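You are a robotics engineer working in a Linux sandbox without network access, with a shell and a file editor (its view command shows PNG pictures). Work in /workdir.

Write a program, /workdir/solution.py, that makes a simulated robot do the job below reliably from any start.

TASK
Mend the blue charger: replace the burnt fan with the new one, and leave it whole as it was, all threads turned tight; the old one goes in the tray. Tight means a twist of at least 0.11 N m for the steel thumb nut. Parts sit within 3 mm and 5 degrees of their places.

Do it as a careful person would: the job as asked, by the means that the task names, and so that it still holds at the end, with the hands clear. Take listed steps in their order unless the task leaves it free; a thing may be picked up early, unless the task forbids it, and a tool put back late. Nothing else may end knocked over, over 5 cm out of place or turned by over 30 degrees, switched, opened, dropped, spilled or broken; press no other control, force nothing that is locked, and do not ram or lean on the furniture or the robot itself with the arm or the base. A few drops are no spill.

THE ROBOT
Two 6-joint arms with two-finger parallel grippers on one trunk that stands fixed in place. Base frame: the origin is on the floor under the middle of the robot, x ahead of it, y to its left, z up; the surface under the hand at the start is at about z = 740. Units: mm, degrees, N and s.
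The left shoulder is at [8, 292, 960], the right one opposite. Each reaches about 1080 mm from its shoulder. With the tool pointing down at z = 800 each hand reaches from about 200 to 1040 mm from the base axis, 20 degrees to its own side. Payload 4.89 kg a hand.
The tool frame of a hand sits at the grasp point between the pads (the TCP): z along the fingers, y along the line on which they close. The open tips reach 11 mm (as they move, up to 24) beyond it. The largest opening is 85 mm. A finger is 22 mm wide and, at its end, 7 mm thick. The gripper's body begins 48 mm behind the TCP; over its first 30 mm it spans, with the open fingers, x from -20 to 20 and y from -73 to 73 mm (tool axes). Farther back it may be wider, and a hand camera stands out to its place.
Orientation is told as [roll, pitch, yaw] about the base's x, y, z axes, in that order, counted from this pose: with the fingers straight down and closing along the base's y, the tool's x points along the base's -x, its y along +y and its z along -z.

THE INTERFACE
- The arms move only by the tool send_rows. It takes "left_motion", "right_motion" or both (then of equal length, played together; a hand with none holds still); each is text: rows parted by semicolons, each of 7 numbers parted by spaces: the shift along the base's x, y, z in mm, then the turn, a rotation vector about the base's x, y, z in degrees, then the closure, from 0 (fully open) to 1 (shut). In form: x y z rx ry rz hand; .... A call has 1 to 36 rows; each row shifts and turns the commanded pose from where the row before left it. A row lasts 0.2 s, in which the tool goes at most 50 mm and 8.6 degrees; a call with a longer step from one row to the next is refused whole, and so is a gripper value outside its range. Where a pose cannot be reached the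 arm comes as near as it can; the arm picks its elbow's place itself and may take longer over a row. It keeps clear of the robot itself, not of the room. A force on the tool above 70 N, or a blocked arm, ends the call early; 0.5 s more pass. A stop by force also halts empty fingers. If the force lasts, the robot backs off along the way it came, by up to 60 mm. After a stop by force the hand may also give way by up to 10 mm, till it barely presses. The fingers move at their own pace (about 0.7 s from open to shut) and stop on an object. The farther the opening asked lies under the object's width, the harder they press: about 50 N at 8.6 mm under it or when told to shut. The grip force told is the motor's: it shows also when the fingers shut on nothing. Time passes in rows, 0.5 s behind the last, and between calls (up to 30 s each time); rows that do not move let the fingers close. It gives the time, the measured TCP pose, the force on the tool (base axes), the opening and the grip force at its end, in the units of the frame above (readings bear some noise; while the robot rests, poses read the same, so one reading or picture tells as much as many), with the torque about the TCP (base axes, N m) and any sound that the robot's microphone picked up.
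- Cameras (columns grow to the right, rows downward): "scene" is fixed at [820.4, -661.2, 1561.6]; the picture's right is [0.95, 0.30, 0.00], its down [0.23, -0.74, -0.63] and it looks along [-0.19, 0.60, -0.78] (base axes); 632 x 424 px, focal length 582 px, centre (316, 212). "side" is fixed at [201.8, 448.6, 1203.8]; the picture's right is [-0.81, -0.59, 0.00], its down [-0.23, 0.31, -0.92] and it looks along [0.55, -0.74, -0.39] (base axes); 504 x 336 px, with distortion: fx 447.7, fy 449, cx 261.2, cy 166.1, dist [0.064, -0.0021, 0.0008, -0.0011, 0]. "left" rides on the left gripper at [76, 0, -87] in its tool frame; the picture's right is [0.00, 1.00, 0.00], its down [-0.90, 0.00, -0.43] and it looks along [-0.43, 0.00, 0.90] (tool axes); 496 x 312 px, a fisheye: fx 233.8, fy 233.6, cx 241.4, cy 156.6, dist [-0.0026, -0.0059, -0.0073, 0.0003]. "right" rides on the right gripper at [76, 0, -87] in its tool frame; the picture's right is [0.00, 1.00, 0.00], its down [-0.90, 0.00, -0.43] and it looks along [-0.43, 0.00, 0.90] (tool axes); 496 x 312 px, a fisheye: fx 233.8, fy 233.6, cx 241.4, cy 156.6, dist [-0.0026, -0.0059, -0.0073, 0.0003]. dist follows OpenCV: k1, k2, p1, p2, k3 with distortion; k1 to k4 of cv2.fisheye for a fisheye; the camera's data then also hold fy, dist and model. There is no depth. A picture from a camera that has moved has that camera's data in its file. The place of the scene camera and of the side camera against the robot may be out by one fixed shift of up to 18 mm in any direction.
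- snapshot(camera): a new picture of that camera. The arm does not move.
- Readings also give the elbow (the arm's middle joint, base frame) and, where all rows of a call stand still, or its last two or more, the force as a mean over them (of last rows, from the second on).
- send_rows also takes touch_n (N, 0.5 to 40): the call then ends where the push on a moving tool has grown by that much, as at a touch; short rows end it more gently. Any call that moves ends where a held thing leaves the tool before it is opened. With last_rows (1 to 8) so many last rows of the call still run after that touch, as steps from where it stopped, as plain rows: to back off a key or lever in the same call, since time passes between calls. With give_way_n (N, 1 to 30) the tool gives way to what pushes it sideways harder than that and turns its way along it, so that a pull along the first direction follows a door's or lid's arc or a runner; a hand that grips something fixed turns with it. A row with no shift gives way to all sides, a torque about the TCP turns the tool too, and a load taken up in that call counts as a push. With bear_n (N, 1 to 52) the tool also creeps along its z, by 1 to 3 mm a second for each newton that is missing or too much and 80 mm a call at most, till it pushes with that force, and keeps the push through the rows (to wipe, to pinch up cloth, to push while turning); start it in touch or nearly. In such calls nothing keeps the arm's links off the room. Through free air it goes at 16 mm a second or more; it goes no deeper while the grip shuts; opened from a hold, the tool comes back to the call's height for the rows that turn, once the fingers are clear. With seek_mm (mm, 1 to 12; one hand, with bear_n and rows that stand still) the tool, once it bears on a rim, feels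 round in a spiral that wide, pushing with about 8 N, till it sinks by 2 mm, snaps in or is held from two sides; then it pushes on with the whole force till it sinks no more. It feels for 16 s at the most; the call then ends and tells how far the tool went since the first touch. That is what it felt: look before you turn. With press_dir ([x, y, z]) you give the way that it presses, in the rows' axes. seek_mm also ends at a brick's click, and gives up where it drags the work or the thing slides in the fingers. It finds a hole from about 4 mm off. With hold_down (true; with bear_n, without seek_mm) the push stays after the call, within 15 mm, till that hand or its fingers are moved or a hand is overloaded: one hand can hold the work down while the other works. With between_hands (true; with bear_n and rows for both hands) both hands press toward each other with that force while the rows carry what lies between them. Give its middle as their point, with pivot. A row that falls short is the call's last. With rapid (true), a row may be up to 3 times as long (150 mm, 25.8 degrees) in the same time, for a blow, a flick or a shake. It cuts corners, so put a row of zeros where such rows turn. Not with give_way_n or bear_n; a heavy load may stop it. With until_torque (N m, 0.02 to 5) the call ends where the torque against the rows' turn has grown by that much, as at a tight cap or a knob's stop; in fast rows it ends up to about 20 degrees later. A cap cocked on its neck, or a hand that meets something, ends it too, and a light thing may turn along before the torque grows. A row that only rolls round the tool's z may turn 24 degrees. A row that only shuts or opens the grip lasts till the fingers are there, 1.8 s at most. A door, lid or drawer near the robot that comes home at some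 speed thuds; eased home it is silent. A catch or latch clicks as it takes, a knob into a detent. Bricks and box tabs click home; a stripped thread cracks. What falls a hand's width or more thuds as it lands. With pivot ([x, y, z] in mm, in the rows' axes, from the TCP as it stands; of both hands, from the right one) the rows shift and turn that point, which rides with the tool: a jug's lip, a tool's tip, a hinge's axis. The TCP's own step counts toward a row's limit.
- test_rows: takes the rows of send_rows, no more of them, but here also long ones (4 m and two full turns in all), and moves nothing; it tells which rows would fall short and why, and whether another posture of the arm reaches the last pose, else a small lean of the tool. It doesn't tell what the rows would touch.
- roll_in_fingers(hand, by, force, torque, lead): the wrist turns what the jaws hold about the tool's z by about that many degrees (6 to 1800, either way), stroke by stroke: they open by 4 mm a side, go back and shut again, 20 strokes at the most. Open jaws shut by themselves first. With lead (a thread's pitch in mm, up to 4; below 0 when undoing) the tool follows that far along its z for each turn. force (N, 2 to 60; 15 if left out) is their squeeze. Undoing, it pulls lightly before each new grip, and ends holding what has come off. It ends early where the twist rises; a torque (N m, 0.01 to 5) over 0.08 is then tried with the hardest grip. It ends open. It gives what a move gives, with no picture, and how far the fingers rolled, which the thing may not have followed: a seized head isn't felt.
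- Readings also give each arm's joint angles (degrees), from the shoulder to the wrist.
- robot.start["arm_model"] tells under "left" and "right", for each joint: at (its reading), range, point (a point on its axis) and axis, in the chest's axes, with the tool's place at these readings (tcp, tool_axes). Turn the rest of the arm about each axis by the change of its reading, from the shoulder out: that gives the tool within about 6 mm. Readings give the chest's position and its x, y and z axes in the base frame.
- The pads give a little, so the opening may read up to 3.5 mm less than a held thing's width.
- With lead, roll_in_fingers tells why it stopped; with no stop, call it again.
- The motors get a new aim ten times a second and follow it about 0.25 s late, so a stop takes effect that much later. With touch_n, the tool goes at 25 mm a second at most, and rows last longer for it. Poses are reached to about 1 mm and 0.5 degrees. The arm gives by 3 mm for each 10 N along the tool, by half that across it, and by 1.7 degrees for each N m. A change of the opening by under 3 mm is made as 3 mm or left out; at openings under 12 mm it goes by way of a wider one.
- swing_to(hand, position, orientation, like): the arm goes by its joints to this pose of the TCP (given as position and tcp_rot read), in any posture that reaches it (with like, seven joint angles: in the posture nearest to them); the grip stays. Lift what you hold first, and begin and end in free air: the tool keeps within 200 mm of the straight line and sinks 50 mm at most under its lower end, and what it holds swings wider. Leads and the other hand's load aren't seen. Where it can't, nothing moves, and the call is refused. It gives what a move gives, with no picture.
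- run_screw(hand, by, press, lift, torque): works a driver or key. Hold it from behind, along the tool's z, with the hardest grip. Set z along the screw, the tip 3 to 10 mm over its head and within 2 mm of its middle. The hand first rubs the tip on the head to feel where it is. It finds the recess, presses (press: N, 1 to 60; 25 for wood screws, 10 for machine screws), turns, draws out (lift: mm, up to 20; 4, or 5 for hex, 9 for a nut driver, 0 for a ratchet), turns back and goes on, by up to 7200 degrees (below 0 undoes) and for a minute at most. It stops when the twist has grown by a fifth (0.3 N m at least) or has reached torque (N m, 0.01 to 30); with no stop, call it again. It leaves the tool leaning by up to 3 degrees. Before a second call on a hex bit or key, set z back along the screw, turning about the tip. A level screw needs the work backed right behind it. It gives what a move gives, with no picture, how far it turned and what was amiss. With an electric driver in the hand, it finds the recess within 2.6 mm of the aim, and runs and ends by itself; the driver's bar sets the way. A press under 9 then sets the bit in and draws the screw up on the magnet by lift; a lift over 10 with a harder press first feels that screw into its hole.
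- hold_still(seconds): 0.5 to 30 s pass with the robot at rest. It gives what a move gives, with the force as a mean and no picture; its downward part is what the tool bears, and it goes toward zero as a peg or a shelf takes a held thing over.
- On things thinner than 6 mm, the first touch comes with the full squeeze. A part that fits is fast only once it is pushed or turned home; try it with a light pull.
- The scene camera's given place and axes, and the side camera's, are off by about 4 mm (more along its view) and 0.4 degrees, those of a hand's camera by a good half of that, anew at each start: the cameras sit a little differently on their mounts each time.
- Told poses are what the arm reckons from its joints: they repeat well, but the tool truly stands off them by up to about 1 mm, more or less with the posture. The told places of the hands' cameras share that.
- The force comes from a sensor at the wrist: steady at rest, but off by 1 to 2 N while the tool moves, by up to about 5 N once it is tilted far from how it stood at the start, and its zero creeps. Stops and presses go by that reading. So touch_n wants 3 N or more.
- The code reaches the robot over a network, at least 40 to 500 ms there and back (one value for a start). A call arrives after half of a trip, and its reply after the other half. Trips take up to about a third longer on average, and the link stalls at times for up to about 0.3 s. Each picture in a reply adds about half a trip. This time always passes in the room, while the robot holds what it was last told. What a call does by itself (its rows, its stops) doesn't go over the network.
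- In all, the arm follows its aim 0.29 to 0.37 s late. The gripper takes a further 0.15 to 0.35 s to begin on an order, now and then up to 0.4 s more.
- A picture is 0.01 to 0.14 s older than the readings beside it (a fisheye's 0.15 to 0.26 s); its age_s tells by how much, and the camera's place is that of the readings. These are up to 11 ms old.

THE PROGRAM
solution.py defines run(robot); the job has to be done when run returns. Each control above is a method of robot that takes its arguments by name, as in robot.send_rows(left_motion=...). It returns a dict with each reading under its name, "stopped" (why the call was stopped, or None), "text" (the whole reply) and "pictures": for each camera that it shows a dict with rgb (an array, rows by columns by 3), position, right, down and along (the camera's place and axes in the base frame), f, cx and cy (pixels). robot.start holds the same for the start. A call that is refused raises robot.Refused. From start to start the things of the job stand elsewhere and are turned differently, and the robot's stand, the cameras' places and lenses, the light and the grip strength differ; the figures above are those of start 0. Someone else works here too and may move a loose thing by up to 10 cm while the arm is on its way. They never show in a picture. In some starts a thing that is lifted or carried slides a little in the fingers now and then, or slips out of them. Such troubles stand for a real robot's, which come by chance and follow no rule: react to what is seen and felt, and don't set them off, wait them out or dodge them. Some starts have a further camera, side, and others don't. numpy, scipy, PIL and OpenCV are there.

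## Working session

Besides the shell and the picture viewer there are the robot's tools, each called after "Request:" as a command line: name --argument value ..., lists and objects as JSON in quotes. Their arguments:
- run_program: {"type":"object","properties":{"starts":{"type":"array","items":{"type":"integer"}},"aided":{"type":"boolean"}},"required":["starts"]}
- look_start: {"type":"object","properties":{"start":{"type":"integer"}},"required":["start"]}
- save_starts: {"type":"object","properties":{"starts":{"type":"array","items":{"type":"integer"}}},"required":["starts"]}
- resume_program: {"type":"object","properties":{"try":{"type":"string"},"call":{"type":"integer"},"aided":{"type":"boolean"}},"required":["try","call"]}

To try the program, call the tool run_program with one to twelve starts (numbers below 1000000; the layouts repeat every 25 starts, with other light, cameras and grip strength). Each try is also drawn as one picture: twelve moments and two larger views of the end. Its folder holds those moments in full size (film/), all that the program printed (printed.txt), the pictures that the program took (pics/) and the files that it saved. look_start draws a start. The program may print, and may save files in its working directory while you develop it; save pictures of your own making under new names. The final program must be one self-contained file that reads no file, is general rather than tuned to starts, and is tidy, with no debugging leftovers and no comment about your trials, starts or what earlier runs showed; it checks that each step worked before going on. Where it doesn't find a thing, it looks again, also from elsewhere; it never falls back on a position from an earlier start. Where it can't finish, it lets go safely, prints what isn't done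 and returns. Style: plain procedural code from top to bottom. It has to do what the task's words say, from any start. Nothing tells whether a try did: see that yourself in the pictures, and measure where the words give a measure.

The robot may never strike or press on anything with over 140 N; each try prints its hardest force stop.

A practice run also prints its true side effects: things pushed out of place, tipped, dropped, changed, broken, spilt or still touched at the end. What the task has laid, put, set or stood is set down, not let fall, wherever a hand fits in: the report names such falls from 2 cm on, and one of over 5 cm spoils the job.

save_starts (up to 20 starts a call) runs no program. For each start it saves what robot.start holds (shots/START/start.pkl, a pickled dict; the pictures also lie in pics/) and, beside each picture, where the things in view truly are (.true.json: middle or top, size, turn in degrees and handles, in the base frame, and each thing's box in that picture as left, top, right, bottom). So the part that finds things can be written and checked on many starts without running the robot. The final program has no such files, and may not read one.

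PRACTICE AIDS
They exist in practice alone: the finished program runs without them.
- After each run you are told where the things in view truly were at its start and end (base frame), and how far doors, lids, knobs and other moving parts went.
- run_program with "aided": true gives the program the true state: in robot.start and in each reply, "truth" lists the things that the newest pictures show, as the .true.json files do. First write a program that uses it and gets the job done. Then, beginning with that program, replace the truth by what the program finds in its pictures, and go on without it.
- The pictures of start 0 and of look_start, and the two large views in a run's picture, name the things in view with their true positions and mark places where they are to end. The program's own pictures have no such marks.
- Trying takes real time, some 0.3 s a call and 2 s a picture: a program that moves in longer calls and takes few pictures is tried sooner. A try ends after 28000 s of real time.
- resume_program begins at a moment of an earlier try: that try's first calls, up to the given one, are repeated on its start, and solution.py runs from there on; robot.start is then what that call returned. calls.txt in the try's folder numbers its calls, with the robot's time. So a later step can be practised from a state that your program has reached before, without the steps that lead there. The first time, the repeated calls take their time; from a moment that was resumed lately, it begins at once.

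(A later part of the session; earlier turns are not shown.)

```bash
cd /workdir/dev; ls; wc -l p*.py; cat mk.sh; cat p1_head.py p2_motion.py
```

```text
base.py
big.pkl
c1.py
cal.pkl
crop.py
e1.py
e10.py
e2.py
e3.py
e4.py
e5.py
e6.py
e7.py
e8.py
e9.py
harness.py
lib.py
look.py
mk.sh
mkres.py
mount0.npy
old1
p1_head.py
p2_motion.py
p3_vision.py
p4_find.py
p5_job.py
pr.sh
show.py
t1.py
t10.py
t11.py
t12.py
t13.py
t14.py
t15.py
t16.py
t17.py
t18.py
t19.py
t2.py
t20.py
t21.py
t22.py
t3.py
t4.py
t5.py
t6.py
t7.py
t8.py
t9.py
  140 p1_head.py
  152 p2_motion.py
  245 p3_vision.py
  314 p4_find.py
  419 p5_job.py
 1270 total
#!/bin/bash
# usage: mk.sh experiment.py
cd /workdir/dev; cat p1_head.py p2_motion.py p3_vision.py $(ls p4_find.py p5_job.py 2>/dev/null) harness.py "$@" > ../solution.py; python3 -m py_compile ../solution.py
"""Replace the burnt fan of the blue charger, with the right arm and its hand camera.

Lengths are in mm and angles in degrees. A pose is a pair (place, axes). The frame of a
part lies in the middle of its underside, that of the charger in the middle of its top;
x points to the plug and its socket.
"""
import math

import cv2
import numpy as np
from scipy.optimize import least_squares
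from scipy.spatial.transform import Rotation

# The work.
MAT_Z = 742.0
TRAY_Z = MAT_Z + 4.0
DECK_Z = MAT_Z + 56.0
STUD_Z = DECK_Z + 51.5
STUDS = {'nut 1': (-25.0, -25.0), 'nut 2': (25.0, 25.0)}
SEAT_Z = {'old fan': DECK_Z, 'new fan': DECK_Z, 'filter': DECK_Z + 25, 'guard': DECK_Z + 35, 'nut': DECK_Z + 43}
BOXES = {
    'charger': ((-88, -54, -56), (88, 54, 0)),
    'tray': ((-52, -60, 0), (52, 60, 24)),
    'old fan': ((-30, -30, 0), (30, 30, 25)),
    'new fan': ((-30, -30, 0), (30, 30, 25)),
    'filter': ((-30, -30, 0), (30, 30, 10)),
    'guard': ((-30, -30, 0), (30, 30, 8)),
    'nut': ((-8, -8, 0), (8, 8, 14)),
}
PITCH = 0.8
BOARD_SLOPE = 1.5

# The robot.
FULLY_OPEN = 85.0
HAND_LENGTH = 242.0
ARM_LENGTH = 920.0
WRIST_OFFSET = 133.3
WRIST_LIMIT = 165.0
CAMERA_OFFSET = 76.0
TOOL_DOWN = np.diag([-1.0, 1.0, -1.0])
LEFT_PARKED = (450.0, 480.0, 1080.0)
TRAVEL_Z, VIEW_Z, LOOKOUT_Z = 905.0, 915.0, 1050.0
AREA_MIDDLE, AREA_HALF, CELL = (750.0, -80.0), 450.0, 2.5

state = {}


class Failed(Exception):
    """A step could not be done."""


def kind(name):
    return name.rstrip(' 12')


def breadth(name):
    return 2 * BOXES[kind(name)][1][1]


def height(name):
    return BOXES[kind(name)][1][2]


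# ---------------------------------------------------------------- geometry

def turn(rotvec):
    return Rotation.from_rotvec(np.asarray(rotvec, float), degrees=True).as_matrix()


def turn_of(axes):
    return Rotation.from_matrix(axes).as_rotvec(degrees=True)


def about_z(angle):
    return turn([0, 0, angle])


def wrap(angle, period=360.0):
    return (angle + period / 2) % period - period / 2


def flat_pose(x, y, z, yaw):
    return np.array([x, y, z], float), about_z(yaw)


def yaw_of(pose):
    return math.degrees(math.atan2(pose[1][1, 0], pose[1][0, 0]))


def tilt_of(pose):
    return math.degrees(math.acos(min(1.0, abs(pose[1][2, 2]))))


def place(pose, points):
    return np.asarray(points, float) @ pose[1].T + pose[0]


def local(pose, points):
    return (np.asarray(points, float) - pose[0]) @ pose[1]


def compose(a, b):
    return place(a, b[0]), a[1] @ b[1]


def relative(a, b):
    """Pose b in the frame of pose a."""
    return local(a, b[0]), a[1].T @ b[1]


def inverse(pose):
    return relative(pose, flat_pose(0, 0, 0, 0))


def nudged(pose, change):
    """A pose after a shift and a turn, both in the base's axes."""
    return pose[0] + change[:3], turn(change[3:]) @ pose[1]


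def raised(pose, by):
    return pose[0] + [0, 0, by], pose[1]


def turned(pose, angle):
    return pose[0], pose[1] @ about_z(angle)


def pitched(pose, angle):
    return pose[0], pose[1] @ turn([0, angle, 0])


def apart(a, b):
    """The level distance between two poses."""
    return math.hypot(*(a[0] - b[0])[:2])


def tip_reach(width):
    """How far the finger tips stand beyond the TCP at this opening."""
    return float(np.interp(width, [0, 18, 25, 40, 60, 70, 85], [23.7, 23.6, 23.3, 21.9, 18.4, 15.8, 11.0]))


# ---------------------------------------------------------------- motion
# The hand's pose has its z upward, so that its yaw and tilt read like those of a part.
# Its camera stands on the side of -x.

def note(reply):
    """Keep the newest readings of the right hand."""
    axes = Rotation.from_euler('xyz', reply['right_tcp_rot'], degrees=True).as_matrix()
    state.update(reply=reply, hand=(np.array(reply['right_position'], float), axes), width=reply['right_grip_width'],
                 wrist=reply['right_joint angles'][-1])
    if reply.get('stopped') or 'aim' not in state:
        state['aim'] = state['hand']
    return reply


def is_gripped(name):
    return state['width'] > breadth(name) - 5


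def send(robot, steps, **options):
    """Play rows of shift and turn at the opening last asked. Tells whether they were stopped."""
    steps = np.diff(np.round(np.cumsum(steps, 0), 1), axis=0, prepend=0)
    closure = 1 - state['opening'] / FULLY_OPEN
    text = '; '.join(' '.join('%.1f' % value for value in step) + ' %.3f' % closure for step in steps)
    for step in steps:
        state['aim'] = nudged(state['aim'], step)
    stopped = bool(note(robot.send_rows(right_motion=text, **options))['stopped'])
    if state['held'] and not is_gripped(state['held']):
        raise Failed('the %s slipped out of the fingers' % state['held'])
    return stopped


def set_fingers(robot, opening):
    state['opening'] = opening
    send(robot, [np.zeros(6)])


def wrist_angle(pose):
    """The angle of the arm's last joint with the hand at this pose."""
    x, y, _ = place(pose, [0, 0, HAND_LENGTH]) - state['shoulder']
    bearing = math.atan2(y, x) - math.asin(WRIST_OFFSET / max(math.hypot(x, y), WRIST_OFFSET))
    x, y, _ = np.cross([-math.sin(bearing), math.cos(bearing), 0], pose[1][:, 2]) @ pose[1]
    return math.degrees(math.atan2(y, x))


def with_wrist(pose, angle):
    """The same pose, turned so that the arm's last joint stands at this angle."""
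    return turned(pose, wrist_angle(pose) - angle)


def stretch(pose):
    """How far from the shoulder this pose of the hand puts the wrist."""
    return np.linalg.norm(place(pose, [0, 0, HAND_LENGTH]) - state['shoulder'])


def within_reach(pose):
    """The pose itself or, where that is too far, the same with the hand leaning outward."""
    outward = pose[0] - state['shoulder']
    axis = np.array([outward[1], -outward[0], 0]) / math.hypot(outward[0], outward[1])
    for angle in np.arange(0, 35, 0.25):
        leaning = pose[0], turn(angle * axis) @ pose[1]
        if stretch(leaning) <= ARM_LENGTH:
            break
    return leaning


def path(start, goal, count):
    """So many steps from one pose to another: straight, and the way round that the wrist allows."""
    lean = np.cross(start[1][:, 2], goal[1][:, 2])
    lean *= math.degrees(math.atan2(np.linalg.norm(lean), start[1][:, 2] @ goal[1][:, 2])) / (np.linalg.norm(lean) + 1e-12)
    aim, steps = start, []
    for part in np.arange(1, count + 1) / count:
        pose = with_wrist(nudged(start, part * np.r_[goal[0] - start[0], lean]),
                          (1 - part) * wrist_angle(start) + part * wrist_angle(goal))
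        steps.append(np.round(np.r_[pose[0] - aim[0], turn_of(pose[1] @ aim[1].T)], 1))
        aim = nudged(aim, steps[-1])
    return steps


def move(robot, goal, step=45.0, rest=1, **options):
    """Go to a pose of the hand. Tells whether something stopped it on the way."""
    count = max(1, math.ceil(np.linalg.norm(goal[0] - state['aim'][0]) / step))
    while True:
        steps = path(state['aim'], goal, count)
        excess = max(np.linalg.norm(row[3:]) for row in steps) / 8.2
        if excess <= 1:
            break
        count = math.ceil(count * excess)
    steps += [np.zeros(6)] * rest
    return any(send(robot, steps[first:first + 36], **options) for first in range(0, len(steps), 36))


def go(robot, goal, **options):
    """Move through free air, and make sure of getting there."""
    goal = within_reach(goal)
    for _ in range(2):
        if move(robot, goal, **options):
            raise Failed('the hand met something on its way')
        if np.linalg.norm(goal[0] - state['hand'][0]) < 5:
            return
        state['aim'] = state['hand']
    raise Failed('the hand could not reach its aim')


def feel(robot, goal, step, force):
    """Go slowly toward a pose. Tells whether a touch came first."""
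    return move(robot, within_reach(goal), step=step, touch_n=force)


def aim_at_height(z):
    return raised(state['aim'], z - state['aim'][0][2])


def settle(robot, goal, within):
    """Correct what the arm's friction leaves over between the hand and a pose."""
    for _ in range(5):
        miss = np.r_[goal[0] - state['hand'][0], turn_of(goal[1] @ state['hand'][1].T)]
        if math.hypot(miss[0], miss[1]) <= within and np.abs(miss[3:]).max() <= 0.5:
            break
        send(robot, [0.6 * miss, np.zeros(6)])


def line_up(robot, goal):
    go(robot, goal)
    settle(robot, within_reach(goal), 0.3)


def rise(robot, z=TRAVEL_Z):
    if state['aim'][0][2] < z - 3:
        go(robot, aim_at_height(z), step=30, rest=0)


def travel(robot, goal):
    """Go up, across and down to a pose in free air."""
    rise(robot)
    if goal[0][2] < TRAVEL_Z:
        go(robot, raised(goal, TRAVEL_Z - goal[0][2]), rest=0)
    go(robot, goal)


def roll(robot, angle, per_row, lead=0.0, **options):
    """Turn the hand about its own axis, along a thread of this lead. Tells whether it was stopped."""
    count = max(1, math.ceil(abs(angle) / per_row))
    axis = state['aim'][1][:, 2]
    return send(robot, [np.r_[0, 0, lead / 360, axis] * angle / count] * count + [np.zeros(6)], **options)


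def park_left_arm(robot):
    shift = np.array(LEFT_PARKED) - state['reply']['left_position']
    count = max(1, math.ceil(np.linalg.norm(shift) / 40))
    note(robot.send_rows(left_motion='; '.join(['%.1f %.1f %.1f 0 0 0 0' % tuple(shift / count)] * count)))
```

```bash
cd /workdir/dev; cat p3_vision.py
```

```text
# ---------------------------------------------------------------- cameras

def mounted(picture, mount):
    """The camera of a picture, put right by the mount's error (shift, turn; camera axes)."""
    axes = Rotation.from_matrix(np.array([picture['right'], picture['down'], picture['along']]).T).as_matrix()
    return {'pose': (np.array(picture['position']) + axes @ mount[:3], axes @ turn(mount[3:])),
            'focal': np.array([picture['f'], picture.get('fy', picture['f'])]),
            'centre': np.array([picture['cx'], picture['cy']]),
            'fisheye': picture.get('model') == 'fisheye',
            'dist': np.array(picture.get('dist', np.zeros(5)), float)}


def make_view(picture, tool, width, mount):
    """A picture with its camera, the hand's pose and the channels that edges are sought in."""
    view = mounted(picture, mount)
    rgb = picture['rgb'].astype(np.float32)
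    smooth = cv2.GaussianBlur(rgb, (0, 0), 0.6)
    grey = smooth.mean(2)
    view.update(picture=picture, tool=tool, width=width, rgb=rgb, soft=cv2.GaussianBlur(rgb, (0, 0), 1.1), boxes=[],
                channels=np.dstack([grey, smooth[..., 2] - smooth[..., 0]]))
    return view


def look(robot):
    picture = robot.snapshot(camera='right')['pictures']['right']
    hand = state['hand']
    view = make_view(picture, (hand[0], hand[1] @ TOOL_DOWN), state['width'], state['mount'])
    if state['held']:
        low, high = BOXES[kind(state['held'])]
        view['boxes'].append((compose(hand, state['grip']), np.subtract(low, (4, 1, 5)), np.add(high, (4, 1, 1))))
    return view


def project(view, points):
    q = local(view['pose'], points)
    k = view['dist']
    if view['fisheye']:
        r = np.hypot(q[..., 0], q[..., 1]) + 1e-9
        t = np.arctan2(r, q[..., 2])
        s = t * t
        scale = np.where(t < 1.4, t * (1 + s * (k[0] + s * (k[1] + s * (k[2] + s * k[3])))), 9.0) / r
        uv = q[..., :2] * scale[..., None]
    else:
        uv = q[..., :2] / np.maximum(q[..., 2:], 1.0)
        u, v = uv[..., 0], uv[..., 1]
        s = np.minimum(u * u + v * v, 3.0)
        radial = 1 + s * (k[0] + s * (k[1] + s * k[4]))
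        uv = np.stack([u * radial + 2 * k[2] * u * v + k[3] * (s + 2 * u * u),
                       v * radial + k[2] * (s + 2 * v * v) + 2 * k[3] * u * v], -1)
    return uv * view['focal'] + view['centre']


def sample(image, uv):
    uv = uv.astype(np.float32)
    return cv2.remap(image, uv[..., 0], uv[..., 1], cv2.INTER_CUBIC, borderMode=cv2.BORDER_REPLICATE)


def behind_box(view, points, pose, low, high):
    """Which points a box (corners low and high in the frame of pose) hides from the camera."""
    eye = local(pose, view['pose'][0])
    ray = local(pose, points) - eye
    ray = np.where(np.abs(ray) < 1e-9, 1e-9, ray)
    a, b = (np.array(low) - eye) / ray, (np.array(high) - eye) / ray
    enter, leave = np.minimum(a, b).max(-1), np.maximum(a, b).min(-1)
    return (enter < leave) & (enter < 1) & (leave > 0)


def visible(view, points, boxes=()):
    """Which points lie in the picture, with neither the gripper nor one of the boxes before them."""
    uv = project(view, points)
    rows, cols = view['rgb'].shape[:2]
    seen = (uv[..., 0] > 4) & (uv[..., 0] < cols - 5) & (uv[..., 1] > 4) & (uv[..., 1] < rows - 5)
    seen &= np.linalg.norm((uv - view['centre']) / view['focal'], axis=-1) < 1.0
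    gap, tip = view['width'] / 2 - 0.5, tip_reach(view['width']) + 2
    hand = [((-13, gap, -50), (13, gap + 12, tip)), ((-21, gap + 3, -70), (21, 82, tip - 30))]
    hand += [((a[0], -b[1], a[2]), (b[0], -a[1], b[2])) for a, b in hand] + [((-21, -82, -90), (21, 82, -47))]
    for box in [(view['tool'], low, high) for low, high in hand] + view['boxes'] + list(boxes):
        seen &= ~behind_box(view, points, *box)
    return seen


def plane_grid(pose, half, step):
    """Points of a square patch of a pose's xy plane; x runs along the columns, y along the rows."""
    ticks = np.arange(-half, half + step / 2, step)
    x, y = np.meshgrid(ticks, ticks)
    return place(pose, np.stack([x, y, np.zeros_like(x)], -1))


# ---------------------------------------------------------------- edge models
# A row of a model is one point of an edge: place (3), normal in the part's plane (2), how the
# picture changes along that normal, and when the edge counts.

BRIGHTER, DARKER, LESS_BLUE, BLUER, ANY_CHANGE = range(5)
ALWAYS, WALL_HIDDEN, WALL_SHOWN = range(3)


def ring(x, y, z, radius, change, when=ALWAYS, count=None):
    a = np.linspace(0, 2 * math.pi, count or max(14, int(3.5 * radius)), endpoint=False) + 0.1
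    return np.array([[x + radius * c, y + radius * s, z, c, s, change, when] for c, s in zip(np.cos(a), np.sin(a))])


def frame(x0, x1, y0, y1, z, change, when=ALWAYS, corner=3.0):
    rows = []
    for x in np.arange(x0 + corner, x1 - corner + 0.01, 2.0):
        rows += [[x, y0, z, 0, -1, change, when], [x, y1, z, 0, 1, change, when]]
    for y in np.arange(y0 + corner, y1 - corner + 0.01, 2.0):
        rows += [[x0, y, z, -1, 0, change, when], [x1, y, z, 1, 0, change, when]]
    return np.array(rows)


def corner_holes(z, signs=((1, 1), (-1, -1), (1, -1), (-1, 1))):
    return np.vstack([ring(25 * x, 25 * y, z, 2.05, BRIGHTER, count=20) for x, y in signs])


def grille(z):
    rows = np.vstack([ring(0, 0, z, r + 1.15 * side, DARKER if side > 0 else BRIGHTER) for r in (11, 17, 23) for side in (-1, 1)])
    rows = rows[np.abs(rows[:, :2]).min(1) > 2.5]
    bars = []
    for along in (-26, -20, -14, -8, 8, 14, 20, 26):
        for side in (-1, 1):
            bars += [[along, 1.15 * side, z, 0, side, DARKER, ALWAYS], [1.15 * side, along, z, side, 0, DARKER, ALWAYS]]
    return np.vstack([rows, bars])


def square(z, change):
    return frame(-30, 30, -30, 30, z, change, WALL_HIDDEN, 5)


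FREE_CORNERS = ((1, -1), (-1, 1))
CASE = frame(-87.7, 87.7, -54.0, 54.0, -4, LESS_BLUE, WALL_HIDDEN, 7)
LABEL = frame(-81.3, -40.6, -18.3, 18.3, -0.4, BLUER)
HUB = ring(0, 0, 23.6, 11.25, LESS_BLUE)
BORE = ring(0, 0, 14, 2.25, BRIGHTER, count=20)
HELD_MODELS = {
    'guard': corner_holes(8.5),
    'filter': corner_holes(10),
    'new fan': np.vstack([corner_holes(25), HUB]),
    'old fan': corner_holes(25),
    'nut': BORE,
}
LOOSE_MODELS = {
    'charger': np.vstack([CASE, LABEL]),
    'tray': np.vstack([frame(-52, 52, -60, 60, 24, BLUER, WALL_HIDDEN, 8), frame(-52, 52, -60, 60, 0, BLUER, WALL_SHOWN, 8)]),
    'guard': np.vstack([HELD_MODELS['guard'], square(8, ANY_CHANGE)]),
    'filter': np.vstack([HELD_MODELS['filter'], square(10, ANY_CHANGE)]),
    'new fan': np.vstack([HELD_MODELS['new fan'], square(25, BRIGHTER)]),
    'old fan': np.vstack([HELD_MODELS['old fan'], square(25, ANY_CHANGE)]),
    'nut': np.vstack([BORE, ring(0, 0, 14, 7.8, ANY_CHANGE, WALL_HIDDEN)]),
}
STACK_MODELS = {
    None: ring(0, 0, 0.2, 26.7, BLUER),
    'old fan': corner_holes(25, FREE_CORNERS),
    'new fan': np.vstack([corner_holes(25, FREE_CORNERS), HUB]),
    'filter': corner_holes(35, FREE_CORNERS),
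    'guard': np.vstack([corner_holes(43.5, FREE_CORNERS), grille(43.3)]),
}


def in_sight(view, model, pose, boxes=()):
    """The rows of a model whose edges can be seen at this pose."""
    points = place(pose, model[:, :3])
    normals = model[:, 3:5] @ pose[1][:, :2].T
    facing = np.sum((view['pose'][0] - points) * normals, 1)
    use = visible(view, points + 1.5 * normals, boxes) & visible(view, points - 1.5 * normals, boxes)
    return model[use & np.choose(model[:, 6].astype(int), [True, facing < 0, facing > 0])]


def changes(kinds, step):
    """Steps in the picture's channels, each read as the kind of change that its edge should show."""
    grey, blue = step[..., 0], step[..., 1]
    return np.choose(kinds.astype(int), [grey, -grey, -blue, blue, np.hypot(grey, blue)])


def best_match(view, model, pose, ranges, boxes=()):
    """Try a grid of poses round this one: ranges gives the shifts along its axes and the turns about them.

    Gives the pose at which the model's edges show best, and how well, up to 1."""
    model = in_sight(view, model, pose, boxes)
    if len(model) < 12:
        return pose, 0.0
    grid = np.stack(np.meshgrid(*ranges), -1).reshape(-1, 6).astype(float)
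    turns = turn(grid[:, 3:])
    sides = []
    for side in (-1.2, 1.2):
        points = model[:, :3] + side * np.pad(model[:, 3:5], ((0, 0), (0, 1)))
        points = np.einsum('gij,pj->gpi', turns, points) + grid[:, None, :3]
        sides.append(sample(view['channels'], project(view, place(pose, points))))
    level = (sides[0][..., 0] + sides[1][..., 0]) / 2 + 10
    scores = np.tanh(changes(model[:, 5], sides[1] - sides[0]) / (0.25 * level)).mean(1)
    best = (scores - 0.002 * np.linalg.norm(grid, axis=1)).argmax()
    return compose(pose, (grid[best, :3], turns[best])), float(scores[best])


def match_edges(view, model, pose, reach, boxes=()):
    """Seek each model point's edge in the picture, within reach pixels along its normal.

    Gives the rows of the model that are in sight, their pixels, the normals there and the edges' strengths."""
    model = in_sight(view, model, pose, boxes)
    points, normals = place(pose, model[:, :3]), model[:, 3:5] @ pose[1][:, :2].T
    if not len(model):
        return model, np.zeros((0, 2)), np.zeros((0, 2)), np.zeros(0)
    uv = project(view, points)
    across = (project(view, points + 0.2 * np.cross(pose[1][:, 2], normals)) - uv)[:, ::-1] * [1, -1]
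    across *= np.sign(np.sum(across * (project(view, points + 0.2 * normals) - uv), 1))[:, None]
    across /= np.linalg.norm(across, axis=1, keepdims=True) + 1e-12
    steps = np.arange(-reach - 0.75, reach + 0.76, 0.25)
    profile = sample(view['channels'], uv[:, None] + steps[None, :, None] * across[:, None])
    response, steps = changes(model[:, 5:6], profile[:, 4:] - profile[:, :-4]), steps[2:-2]
    peak = (response[:, 1:-1] >= response[:, :-2]) & (response[:, 1:-1] >= response[:, 2:])
    score = np.where(peak, response[:, 1:-1] * (1 - 0.4 * (steps[1:-1] / reach) ** 2), 0)
    best, rows = score.argmax(1) + 1, np.arange(len(model))
    before, top, after = (response[rows, best + k] for k in (-1, 0, 1))
    shift = steps[best] + 0.25 * np.clip(0.5 * (after - before) / (2 * top - before - after + 1e-6), -1, 1)
    return model, uv + shift[:, None] * across, across, np.where(score.max(1) > 0, top, 0)


def misses(view, pose, matches):
    """How far, in pixels, the model's points lie from the edges matched to them."""
    model, pixels, across, _ = matches
    return np.sum((project(view, place(pose, model[:, :3])) - pixels) * across, 1)


def fit_edges(view, model, pose, spread, boxes=(), reaches=(3, 2, 2)):
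    """Fit a pose to the picture. spread tells how far it may be off along and about its own axes.

    Gives the pose and the share of the points in sight that found their edge."""
    def changed(by):
        return compose(pose, (by[:3], turn(by[3:])))

    spread = np.maximum(np.array(spread, float), 1e-3)
    change = np.zeros(6)
    for reach in reaches:
        matches = match_edges(view, model, changed(change), reach, boxes)
        if len(matches[0]) < 12:
            return pose, 0.0
        trust = np.clip(matches[3] / 8, 0, 1) ** 2
        for width in (reach, 0.6 * reach, 0.45 * reach):
            miss = misses(view, changed(change), matches)
            slopes = np.column_stack([(misses(view, changed(change + 0.01 * e), matches) - miss) / 0.01 for e in np.eye(6)])
            weight = trust * np.clip(1 - (miss / (1.5 * width)) ** 2, 0, 1) ** 2 / 0.4 ** 2
            normal = slopes.T @ (weight[:, None] * slopes) + np.diag(spread ** -2)
            change -= np.linalg.solve(normal, slopes.T @ (weight * miss) + change / spread ** 2)
    good = (np.abs(misses(view, changed(change), matches)) < 0.8) & (matches[3] > 2)
    return changed(change), float(good.mean())
```

```bash
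cd /workdir/dev; cat p4_find.py
```

```text
# ---------------------------------------------------------------- colours
# How a thing looks from above: its colour, the height above its frame at which that shows, the yaws to try.

LOOKS = {
    'charger': ('blue', 0, range(0, 180, 5)),
    'tray': ('yellow', 13, range(0, 180, 5)),
    'new fan': ('black', 20, range(0, 90, 6)),
    'old fan': ('brown', 20, range(0, 90, 6)),
    'filter': ('pale', 8, range(0, 90, 6)),
    'guard': ('pale', 7, range(0, 90, 6)),
    'nut': ('pale', 12, [0]),
}


def tones(rgb):
    """Lightness, coolness and greenness, on a scale where the light's colour only adds a constant."""
    red, green, blue = np.moveaxis(np.log(np.maximum(rgb, 0) + 4), -1, 0)
    return np.stack([green, blue - red, green - (red + blue) / 2], -1)


def ramp(value, low, high):
    return np.clip((value - low) / (high - low), 0, 1)


def colours(view, points):
    """How much each point of a grid looks like each colour, judged against the mat's."""
    light, cool, green = np.moveaxis(tones(sample(view['soft'], project(view, points))) - state['mat'], -1, 0)
    lit = ramp(light, -1.5, -1.1)
    hub = ramp(cool, 0.9, 1.2) * ramp(green, 0.02, 0.1)
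    return {'mat': lit * ramp(np.hypot(cool, 2 * green), 0.26, 0.16),
            'blue': ramp(cool, 0.55, 0.8) * ramp(light, -2.0, -1.6),
            'yellow': ramp(cool, -0.4, -0.7) * ramp(green, 0.15, 0.3),
            'black': np.maximum(1 - lit, hub),
            'brown': ramp(light, -0.5, -0.9) * ramp(cool, 0.4, 0.2),
            'pale': lit * ramp(cool, 0.04, 0.24) * ramp(cool, 0.9, 0.7)}


def area_grid(z):
    return plane_grid(flat_pose(*AREA_MIDDLE, z, 0), AREA_HALF, CELL)


def learn_mat(views):
    """The mat's colour is the commonest one in the middle of the work area."""
    points = plane_grid(flat_pose(*AREA_MIDDLE, MAT_Z, 0), 170, 4)
    seen = np.vstack([tones(sample(view['soft'], project(view, points)))[visible(view, points)] for view in views])
    seen = seen[(seen[:, 0] > math.log(45)) & (seen[:, 1] > -1) & (seen[:, 1] < 0.3)]
    if len(seen) < 200:
        raise Failed('the mat is not to be seen')
    tone = np.median(seen, 0)
    for width in (0.2, 0.12, 0.08):
        tone = np.median(seen[np.abs(seen[:, 1] - tone[1]) < width], 0)
    state['mat'] = tone


def map_mat(views):
    """Note where the mat is bare, where things can stand on it, and the foot of the board behind it."""
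    points = area_grid(MAT_Z)
    like = np.max([colours(view, points)['mat'] * visible(view, points) for view in views], 0)
    patches = cv2.morphologyEx((like > 0.8).astype(np.uint8), cv2.MORPH_OPEN, np.ones((7, 7), np.uint8))
    _, labels, sizes, middles = cv2.connectedComponentsWithStats(patches, connectivity=4)
    off_middle = np.linalg.norm(middles * CELL - AREA_HALF, axis=1)
    bare = (patches > 0) & ((sizes[:, cv2.CC_STAT_AREA] > 1500) & (off_middle < 250))[labels]
    if not bare.any():
        raise Failed('the mat is not to be seen')
    rows = bare.any(1)
    x, y = np.where(bare, points[..., 0], 0).max(1)[rows], points[rows, 0, 1]
    foot = least_squares(lambda line: line[0] + line[1] * y - x, [np.median(x), 0], loss='cauchy', f_scale=6).x
    outline = cv2.convexHull(cv2.findNonZero(bare.astype(np.uint8)))
    area = cv2.dilate(cv2.fillConvexPoly(np.zeros_like(patches), outline, 1), np.ones((25, 25), np.uint8)) > 0
    state.update(bare=bare, foot=foot, area=area & (points[..., 0] < foot[0] + foot[1] * points[..., 1]))


def search(view, name, z):
    """The place in a picture that looks most like this thing standing at height z: its pose and a score."""
    colour, top, yaws = LOOKS[kind(name)]
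    half = np.array(BOXES[kind(name)][1][:2])
    points = area_grid(z + top)
    seen = visible(view, points)
    found = colours(view, points)
    like, mat = (found[colour] * seen).astype(np.float32), (found['mat'] * seen).astype(np.float32)
    for other, pose in state['things'].items():
        if other != name and LOOKS[kind(other)][0] == colour:
            like *= np.abs(local(pose, points)[..., :2]).max(-1) > BOXES[kind(other)][1][0] + 5
    best = None, 0.0
    for yaw in yaws:
        patch = plane_grid(flat_pose(0, 0, 0, -yaw), CELL * math.ceil(np.linalg.norm(half + 16) / CELL), CELL)
        beyond = (np.abs(patch[..., :2]) - half).max(-1)
        inside = ramp(beyond, CELL / 2, -CELL / 2)
        around = ramp(beyond, 16, 16 - CELL) - inside
        inside, around = inside / inside.sum(), around / around.sum()
        stands_out, on_mat = (cv2.filter2D(image, -1, zone, borderType=cv2.BORDER_CONSTANT)
                              for image, zone in ((like, inside - around), (mat, around)))
        scores = stands_out * (0.3 + 0.7 * on_mat) * state['area']
        cell = np.unravel_index(scores.argmax(), scores.shape)
        if scores[cell] > best[1]:
            best = flat_pose(*points[cell][:2], z, yaw), float(scores[cell])
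    return best


# ---------------------------------------------------------------- room for the hand

def stack_boxes(charger):
    """Boxes round what sits on the studs."""
    boxes = [(charger, (-31, -31, 0), (31, 31, SEAT_Z[name] + height(name) - DECK_Z - 1)) for name in state['stack'][-1:]]
    return boxes + [(charger, np.r_[STUDS[nut], 43] - (8, 8, 0), np.r_[STUDS[nut], 56] + (8, 8, 0)) for nut in state['nuts']]


def clearance(hand, opening, spared=None):
    """The least distance from the hand's fingers, body and camera to the board and the things."""
    side = opening / 2
    outline = [(11, side + 8, -tip_reach(opening)), (12, side + 12, 5), (15, side + 27, 30), (20, 73, 48), (20, 35, 48)]
    outline = [(a * x, b * y, z) for x, y, z in outline for a in (-1, 1) for b in (-1, 1)]
    points = place(hand, outline + [(x, y, 62) for x in (-55, -80, -105) for y in (-28, 0, 28)])
    foot = state['foot'][0] + state['foot'][1] * points[:, 1]
    gaps = [(points[:, 2] - MAT_Z + BOARD_SLOPE * (foot - points[:, 0])).min() / math.hypot(1, BOARD_SLOPE)]
    boxes = [(pose, *BOXES[kind(name)]) for name, pose in state['things'].items() if name != spared]
    if 'charger' in state['things'] and spared != 'charger':
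        boxes.append((state['things']['charger'], (-33, -33, 0), (33, 33, 58)))
    for pose, low, high in boxes:
        inside = local(pose, points)
        beyond = np.maximum(low - inside, inside - high)
        gaps.append((np.linalg.norm(np.maximum(beyond, 0), axis=1) + np.minimum(beyond.max(1), 0)).min())
    return min(gaps)


def merit(hand, opening, spared=None):
    """How well a pose suits the hand: room round it, easy reach, little turning, the wrist off its limits."""
    wrist = wrist_angle(within_reach(hand))
    spin = wrist - state['wrist']
    return (min(clearance(within_reach(hand), opening, spared), 25) - 0.3 * max(0, stretch(hand) - ARM_LENGTH)
            - 0.02 * abs(spin) - 100 * (abs(wrist) > WRIST_LIMIT + 5))


# ---------------------------------------------------------------- finding things

LOOKOUTS = ((635, -120), (835, -120), (700, -280), (700, 60), (850, -280), (850, 60), (560, -200), (560, 0))
SHIFTS, TWISTS = np.arange(-9, 9.1, 1.5), np.arange(-6, 6.1, 1.5)


def measure(view, name, guess):
    """The pose of a thing that stands near the guessed one, or None if it does not show there."""
    model = LOOSE_MODELS[kind(name)]
    boxes = stack_boxes(guess) if name == 'charger' else []
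    ranges = [SHIFTS, SHIFTS, 0, 0, 0, 0 if kind(name) == 'nut' else TWISTS]
    pose, score = best_match(view, model, guess, ranges, boxes)
    if name == 'tray':
        pose, score = max((pose, score), best_match(view, model, turned(guess, 90), ranges), key=lambda match: match[1])
    if name == 'charger' and len(in_sight(view, LABEL, pose, boxes)) > 30:
        if best_match(view, LABEL, pose, [SHIFTS[4:-4], SHIFTS[4:-4], 0, 0, 0, 0], boxes)[1] < 0.55:
            pose, score = best_match(view, model, turned(guess, 180), ranges, boxes)
    pose, share = fit_edges(view, model, pose, [2, 2, 0, 0, 0, 0 if kind(name) == 'nut' else 2], boxes)
    log('measure', name, pose, score, share)
    return pose if score > 0.68 and share > 0.3 else None


def viewpoint(name, yaw=None):
    """A pose of the hand that puts its camera over a thing."""
    pose = state['things'][name]

    def facing(angle):
        middle, beyond = pose[0], CAMERA_OFFSET - 25
        if name == 'charger':
            middle, beyond = place(pose, [-25 - 15 * math.cos(math.radians(angle - yaw_of(pose))), 0, 0]), CAMERA_OFFSET
        return flat_pose(*(middle + about_z(angle) @ [beyond, 0, 0])[:2], VIEW_Z, angle)

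    if yaw is not None:
        return facing(yaw)
    return max((facing(yaw_of(pose) + angle) for angle in range(0, 360, 90)), key=lambda hand: merit(hand, FULLY_OPEN))


def confirm(robot, name, yaw):
    """Look at a thing from above, and follow it up if it stands elsewhere. Gives the last view, or None."""
    for _ in range(4):
        guess = state['things'][name]
        travel(robot, viewpoint(name, yaw))
        view = look(robot)
        pose = measure(view, name, guess)
        if pose is None:
            pose, score = search(view, name, DECK_Z if name == 'charger' else MAT_Z)
            log('search', name, pose, score)
            if score < 0.15:
                return None
        elif apart(pose, guess) < 12 and abs(wrap(yaw_of(pose) - yaw_of(guess))) < 20:
            state['things'][name] = pose
            return view
        state['things'][name] = pose
    return None


def find(robot, name, yaw=None):
    """Find a thing: where it was last seen, else from one lookout after another. Gives a close view of it."""
    view = name in state['things'] and confirm(robot, name, yaw)
    for spot in LOOKOUTS:
        if view:
            break
        travel(robot, flat_pose(*spot, LOOKOUT_Z, 0))
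        pose, score = search(look(robot), name, DECK_Z if name == 'charger' else MAT_Z)
        log('lookout', name, pose, score)
        if score > 0.2:
            state['things'][name] = pose
            view = confirm(robot, name, yaw)
    if not view:
        state['things'].pop(name, None)
        raise Failed('the %s is not to be found' % name)
    return view


def find_fan(robot, name):
    """Find a loose fan, and turn its pose so that x points to the plug that stands out on one side."""
    view = find(robot, name)
    for angle in (180, 90, 180, None):
        sides = [turned(state['things'][name], quarter) for quarter in (0, 90, 180, 270)]
        contrast = []
        for side in sides:
            plug, left, right = (tones(sample(view['soft'], project(view, plane_grid(
                compose(side, flat_pose(36.5, y, 8, 0)), 1.5, 1)))).mean((0, 1)) * (0.5, 1, 2) for y in (0, 13, -13))
            contrast.append(min(np.linalg.norm(plug - left), np.linalg.norm(plug - right)))
        log('plug', np.array(contrast))
        second, first = np.sort(contrast)[-2:]
        if first > max(0.15, 2.5 * second):
            state['things'][name] = sides[np.argmax(contrast)]
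            return
        if angle:
            view = find(robot, name, yaw_of(state['hand']) + angle)
    raise Failed('the plug of the %s is not to be seen' % name)


def fit_stack(view, top):
    """The charger's pose by its label and by this topmost part of its stack, and how well that part shows."""
    charger = state['things']['charger']
    nuts = stack_boxes(charger)[len(state['stack'][-1:]):]
    charger, _ = fit_edges(view, np.vstack([LABEL, STACK_MODELS[top]]), charger, [1.5, 1.5, 0, 0, 0, 1], nuts)
    _, score = best_match(view, STACK_MODELS[top], charger, [[-0.5, 0, 0.5], [-0.5, 0, 0.5], 0, 0, 0, 0], nuts)
    log('stack', top, charger, score)
    return charger, score


def find_studs(robot, yaw):
    """Find the charger as finely as its studs need it, with the hand at this yaw."""
    view = find(robot, 'charger', yaw)
    charger, score = fit_stack(view, state['stack'][-1] if state['stack'] else None)
    if score < 0.5:
        raise Failed('the top of the charger does not look as it should')
    state['things']['charger'] = charger


def survey(robot):
    """Get to know the mat, and roughly where the charger, the tray and the new fan stand."""
    views = []
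    for spot in LOOKOUTS[:2]:
        travel(robot, flat_pose(*spot, LOOKOUT_Z, 0))
        views.append(look(robot))
    learn_mat(views)
    map_mat(views)
    for name, z in (('charger', DECK_Z), ('tray', MAT_Z), ('new fan', MAT_Z)):
        pose, score = max((search(view, name, z) for view in views), key=lambda found: found[1])
        log('survey', name, pose, score)
        if score > 0.3:
            state['things'][name] = pose
        else:
            find(robot, name)


def fit_mount(views, charger):
    """The camera's mounting error and the charger's pose that best explain several views of it.

    The guard may sit a little off, and the arm may stand a little off its told pose in each view."""
    model = np.vstack([LABEL, STACK_MODELS['guard']])
    matches = []
    for view in views:
        pose, _ = fit_edges(view, LOOSE_MODELS['charger'], charger, [5, 5, 0, 0, 0, 3], stack_boxes(charger), (8, 5, 3))
        pose, _ = fit_edges(view, model, pose, [2, 2, 3, 0.3, 0.3, 1], stack_boxes(pose))
        matches.append(match_edges(view, model, pose, 2, stack_boxes(pose)))
    spread = np.r_[2.5, 2.5, 4, 0.25, 0.25, 0.25, 50, 50, 50, 0.3, 0.3, 0.4, [0.3, 0.3, 0.3, 0.03, 0.03, 0.08] * len(views)]

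    def shifted(pose, by):
        return nudged(pose, np.r_[by[:2], 0, 0, 0, by[2]])

    def pixels_off(x):
        case = shifted(charger, x[6:9])
        guard = shifted(case, x[9:12])
        parts = []
        for view, match, off in zip(views, matches, x[12:].reshape(-1, 6)):
            camera = mounted(view['picture'], x[:6])
            miss = np.where(match[0][:, 2] > 20, misses(camera, nudged(guard, off), match), misses(camera, nudged(case, off), match))
            parts.append(miss * np.clip(match[3] / 8, 0, 1))
        return np.concatenate(parts)

    x = least_squares(lambda x: np.r_[np.arcsinh(pixels_off(x) / 0.5), x / spread], np.zeros(len(spread)), max_nfev=12).x
    log('fit', np.abs(x[12:].reshape(-1, 6)).max(0), math.sqrt(np.mean(pixels_off(x) ** 2)))
    agreed = math.sqrt(np.mean(pixels_off(x) ** 2)) < 0.8 and np.abs(x / spread).max() < 6
    return x[:6], shifted(charger, x[6:9]), agreed


def calibrate(robot):
    """Find how the camera sits on the hand, from pictures of the charger taken with the wrist turned."""
    for _ in range(3):
        find(robot, 'charger')
        charger, views = state['things']['charger'], []
        side = math.copysign(120, state['wrist'])
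        for wrist, high in ((side, False), (side, True), (0, True), (0, False), (-side, False), (-side, True)):
            over = with_wrist(flat_pose(*charger[0][:2], 955 if high else 900, 0), wrist)
            go(robot, compose(over, flat_pose(0, 55 if high else -35, 0, 0)))
            views.append(look(robot))
        for _ in range(2):
            mount, charger, agreed = fit_mount(views, charger)
            views = [make_view(view['picture'], view['tool'], view['width'], mount) for view in views]
        log('mount', mount, charger, agreed)
        if agreed:
            state['mount'], state['things']['charger'] = mount, charger
            return
    raise Failed('the pictures of the charger do not agree')
```

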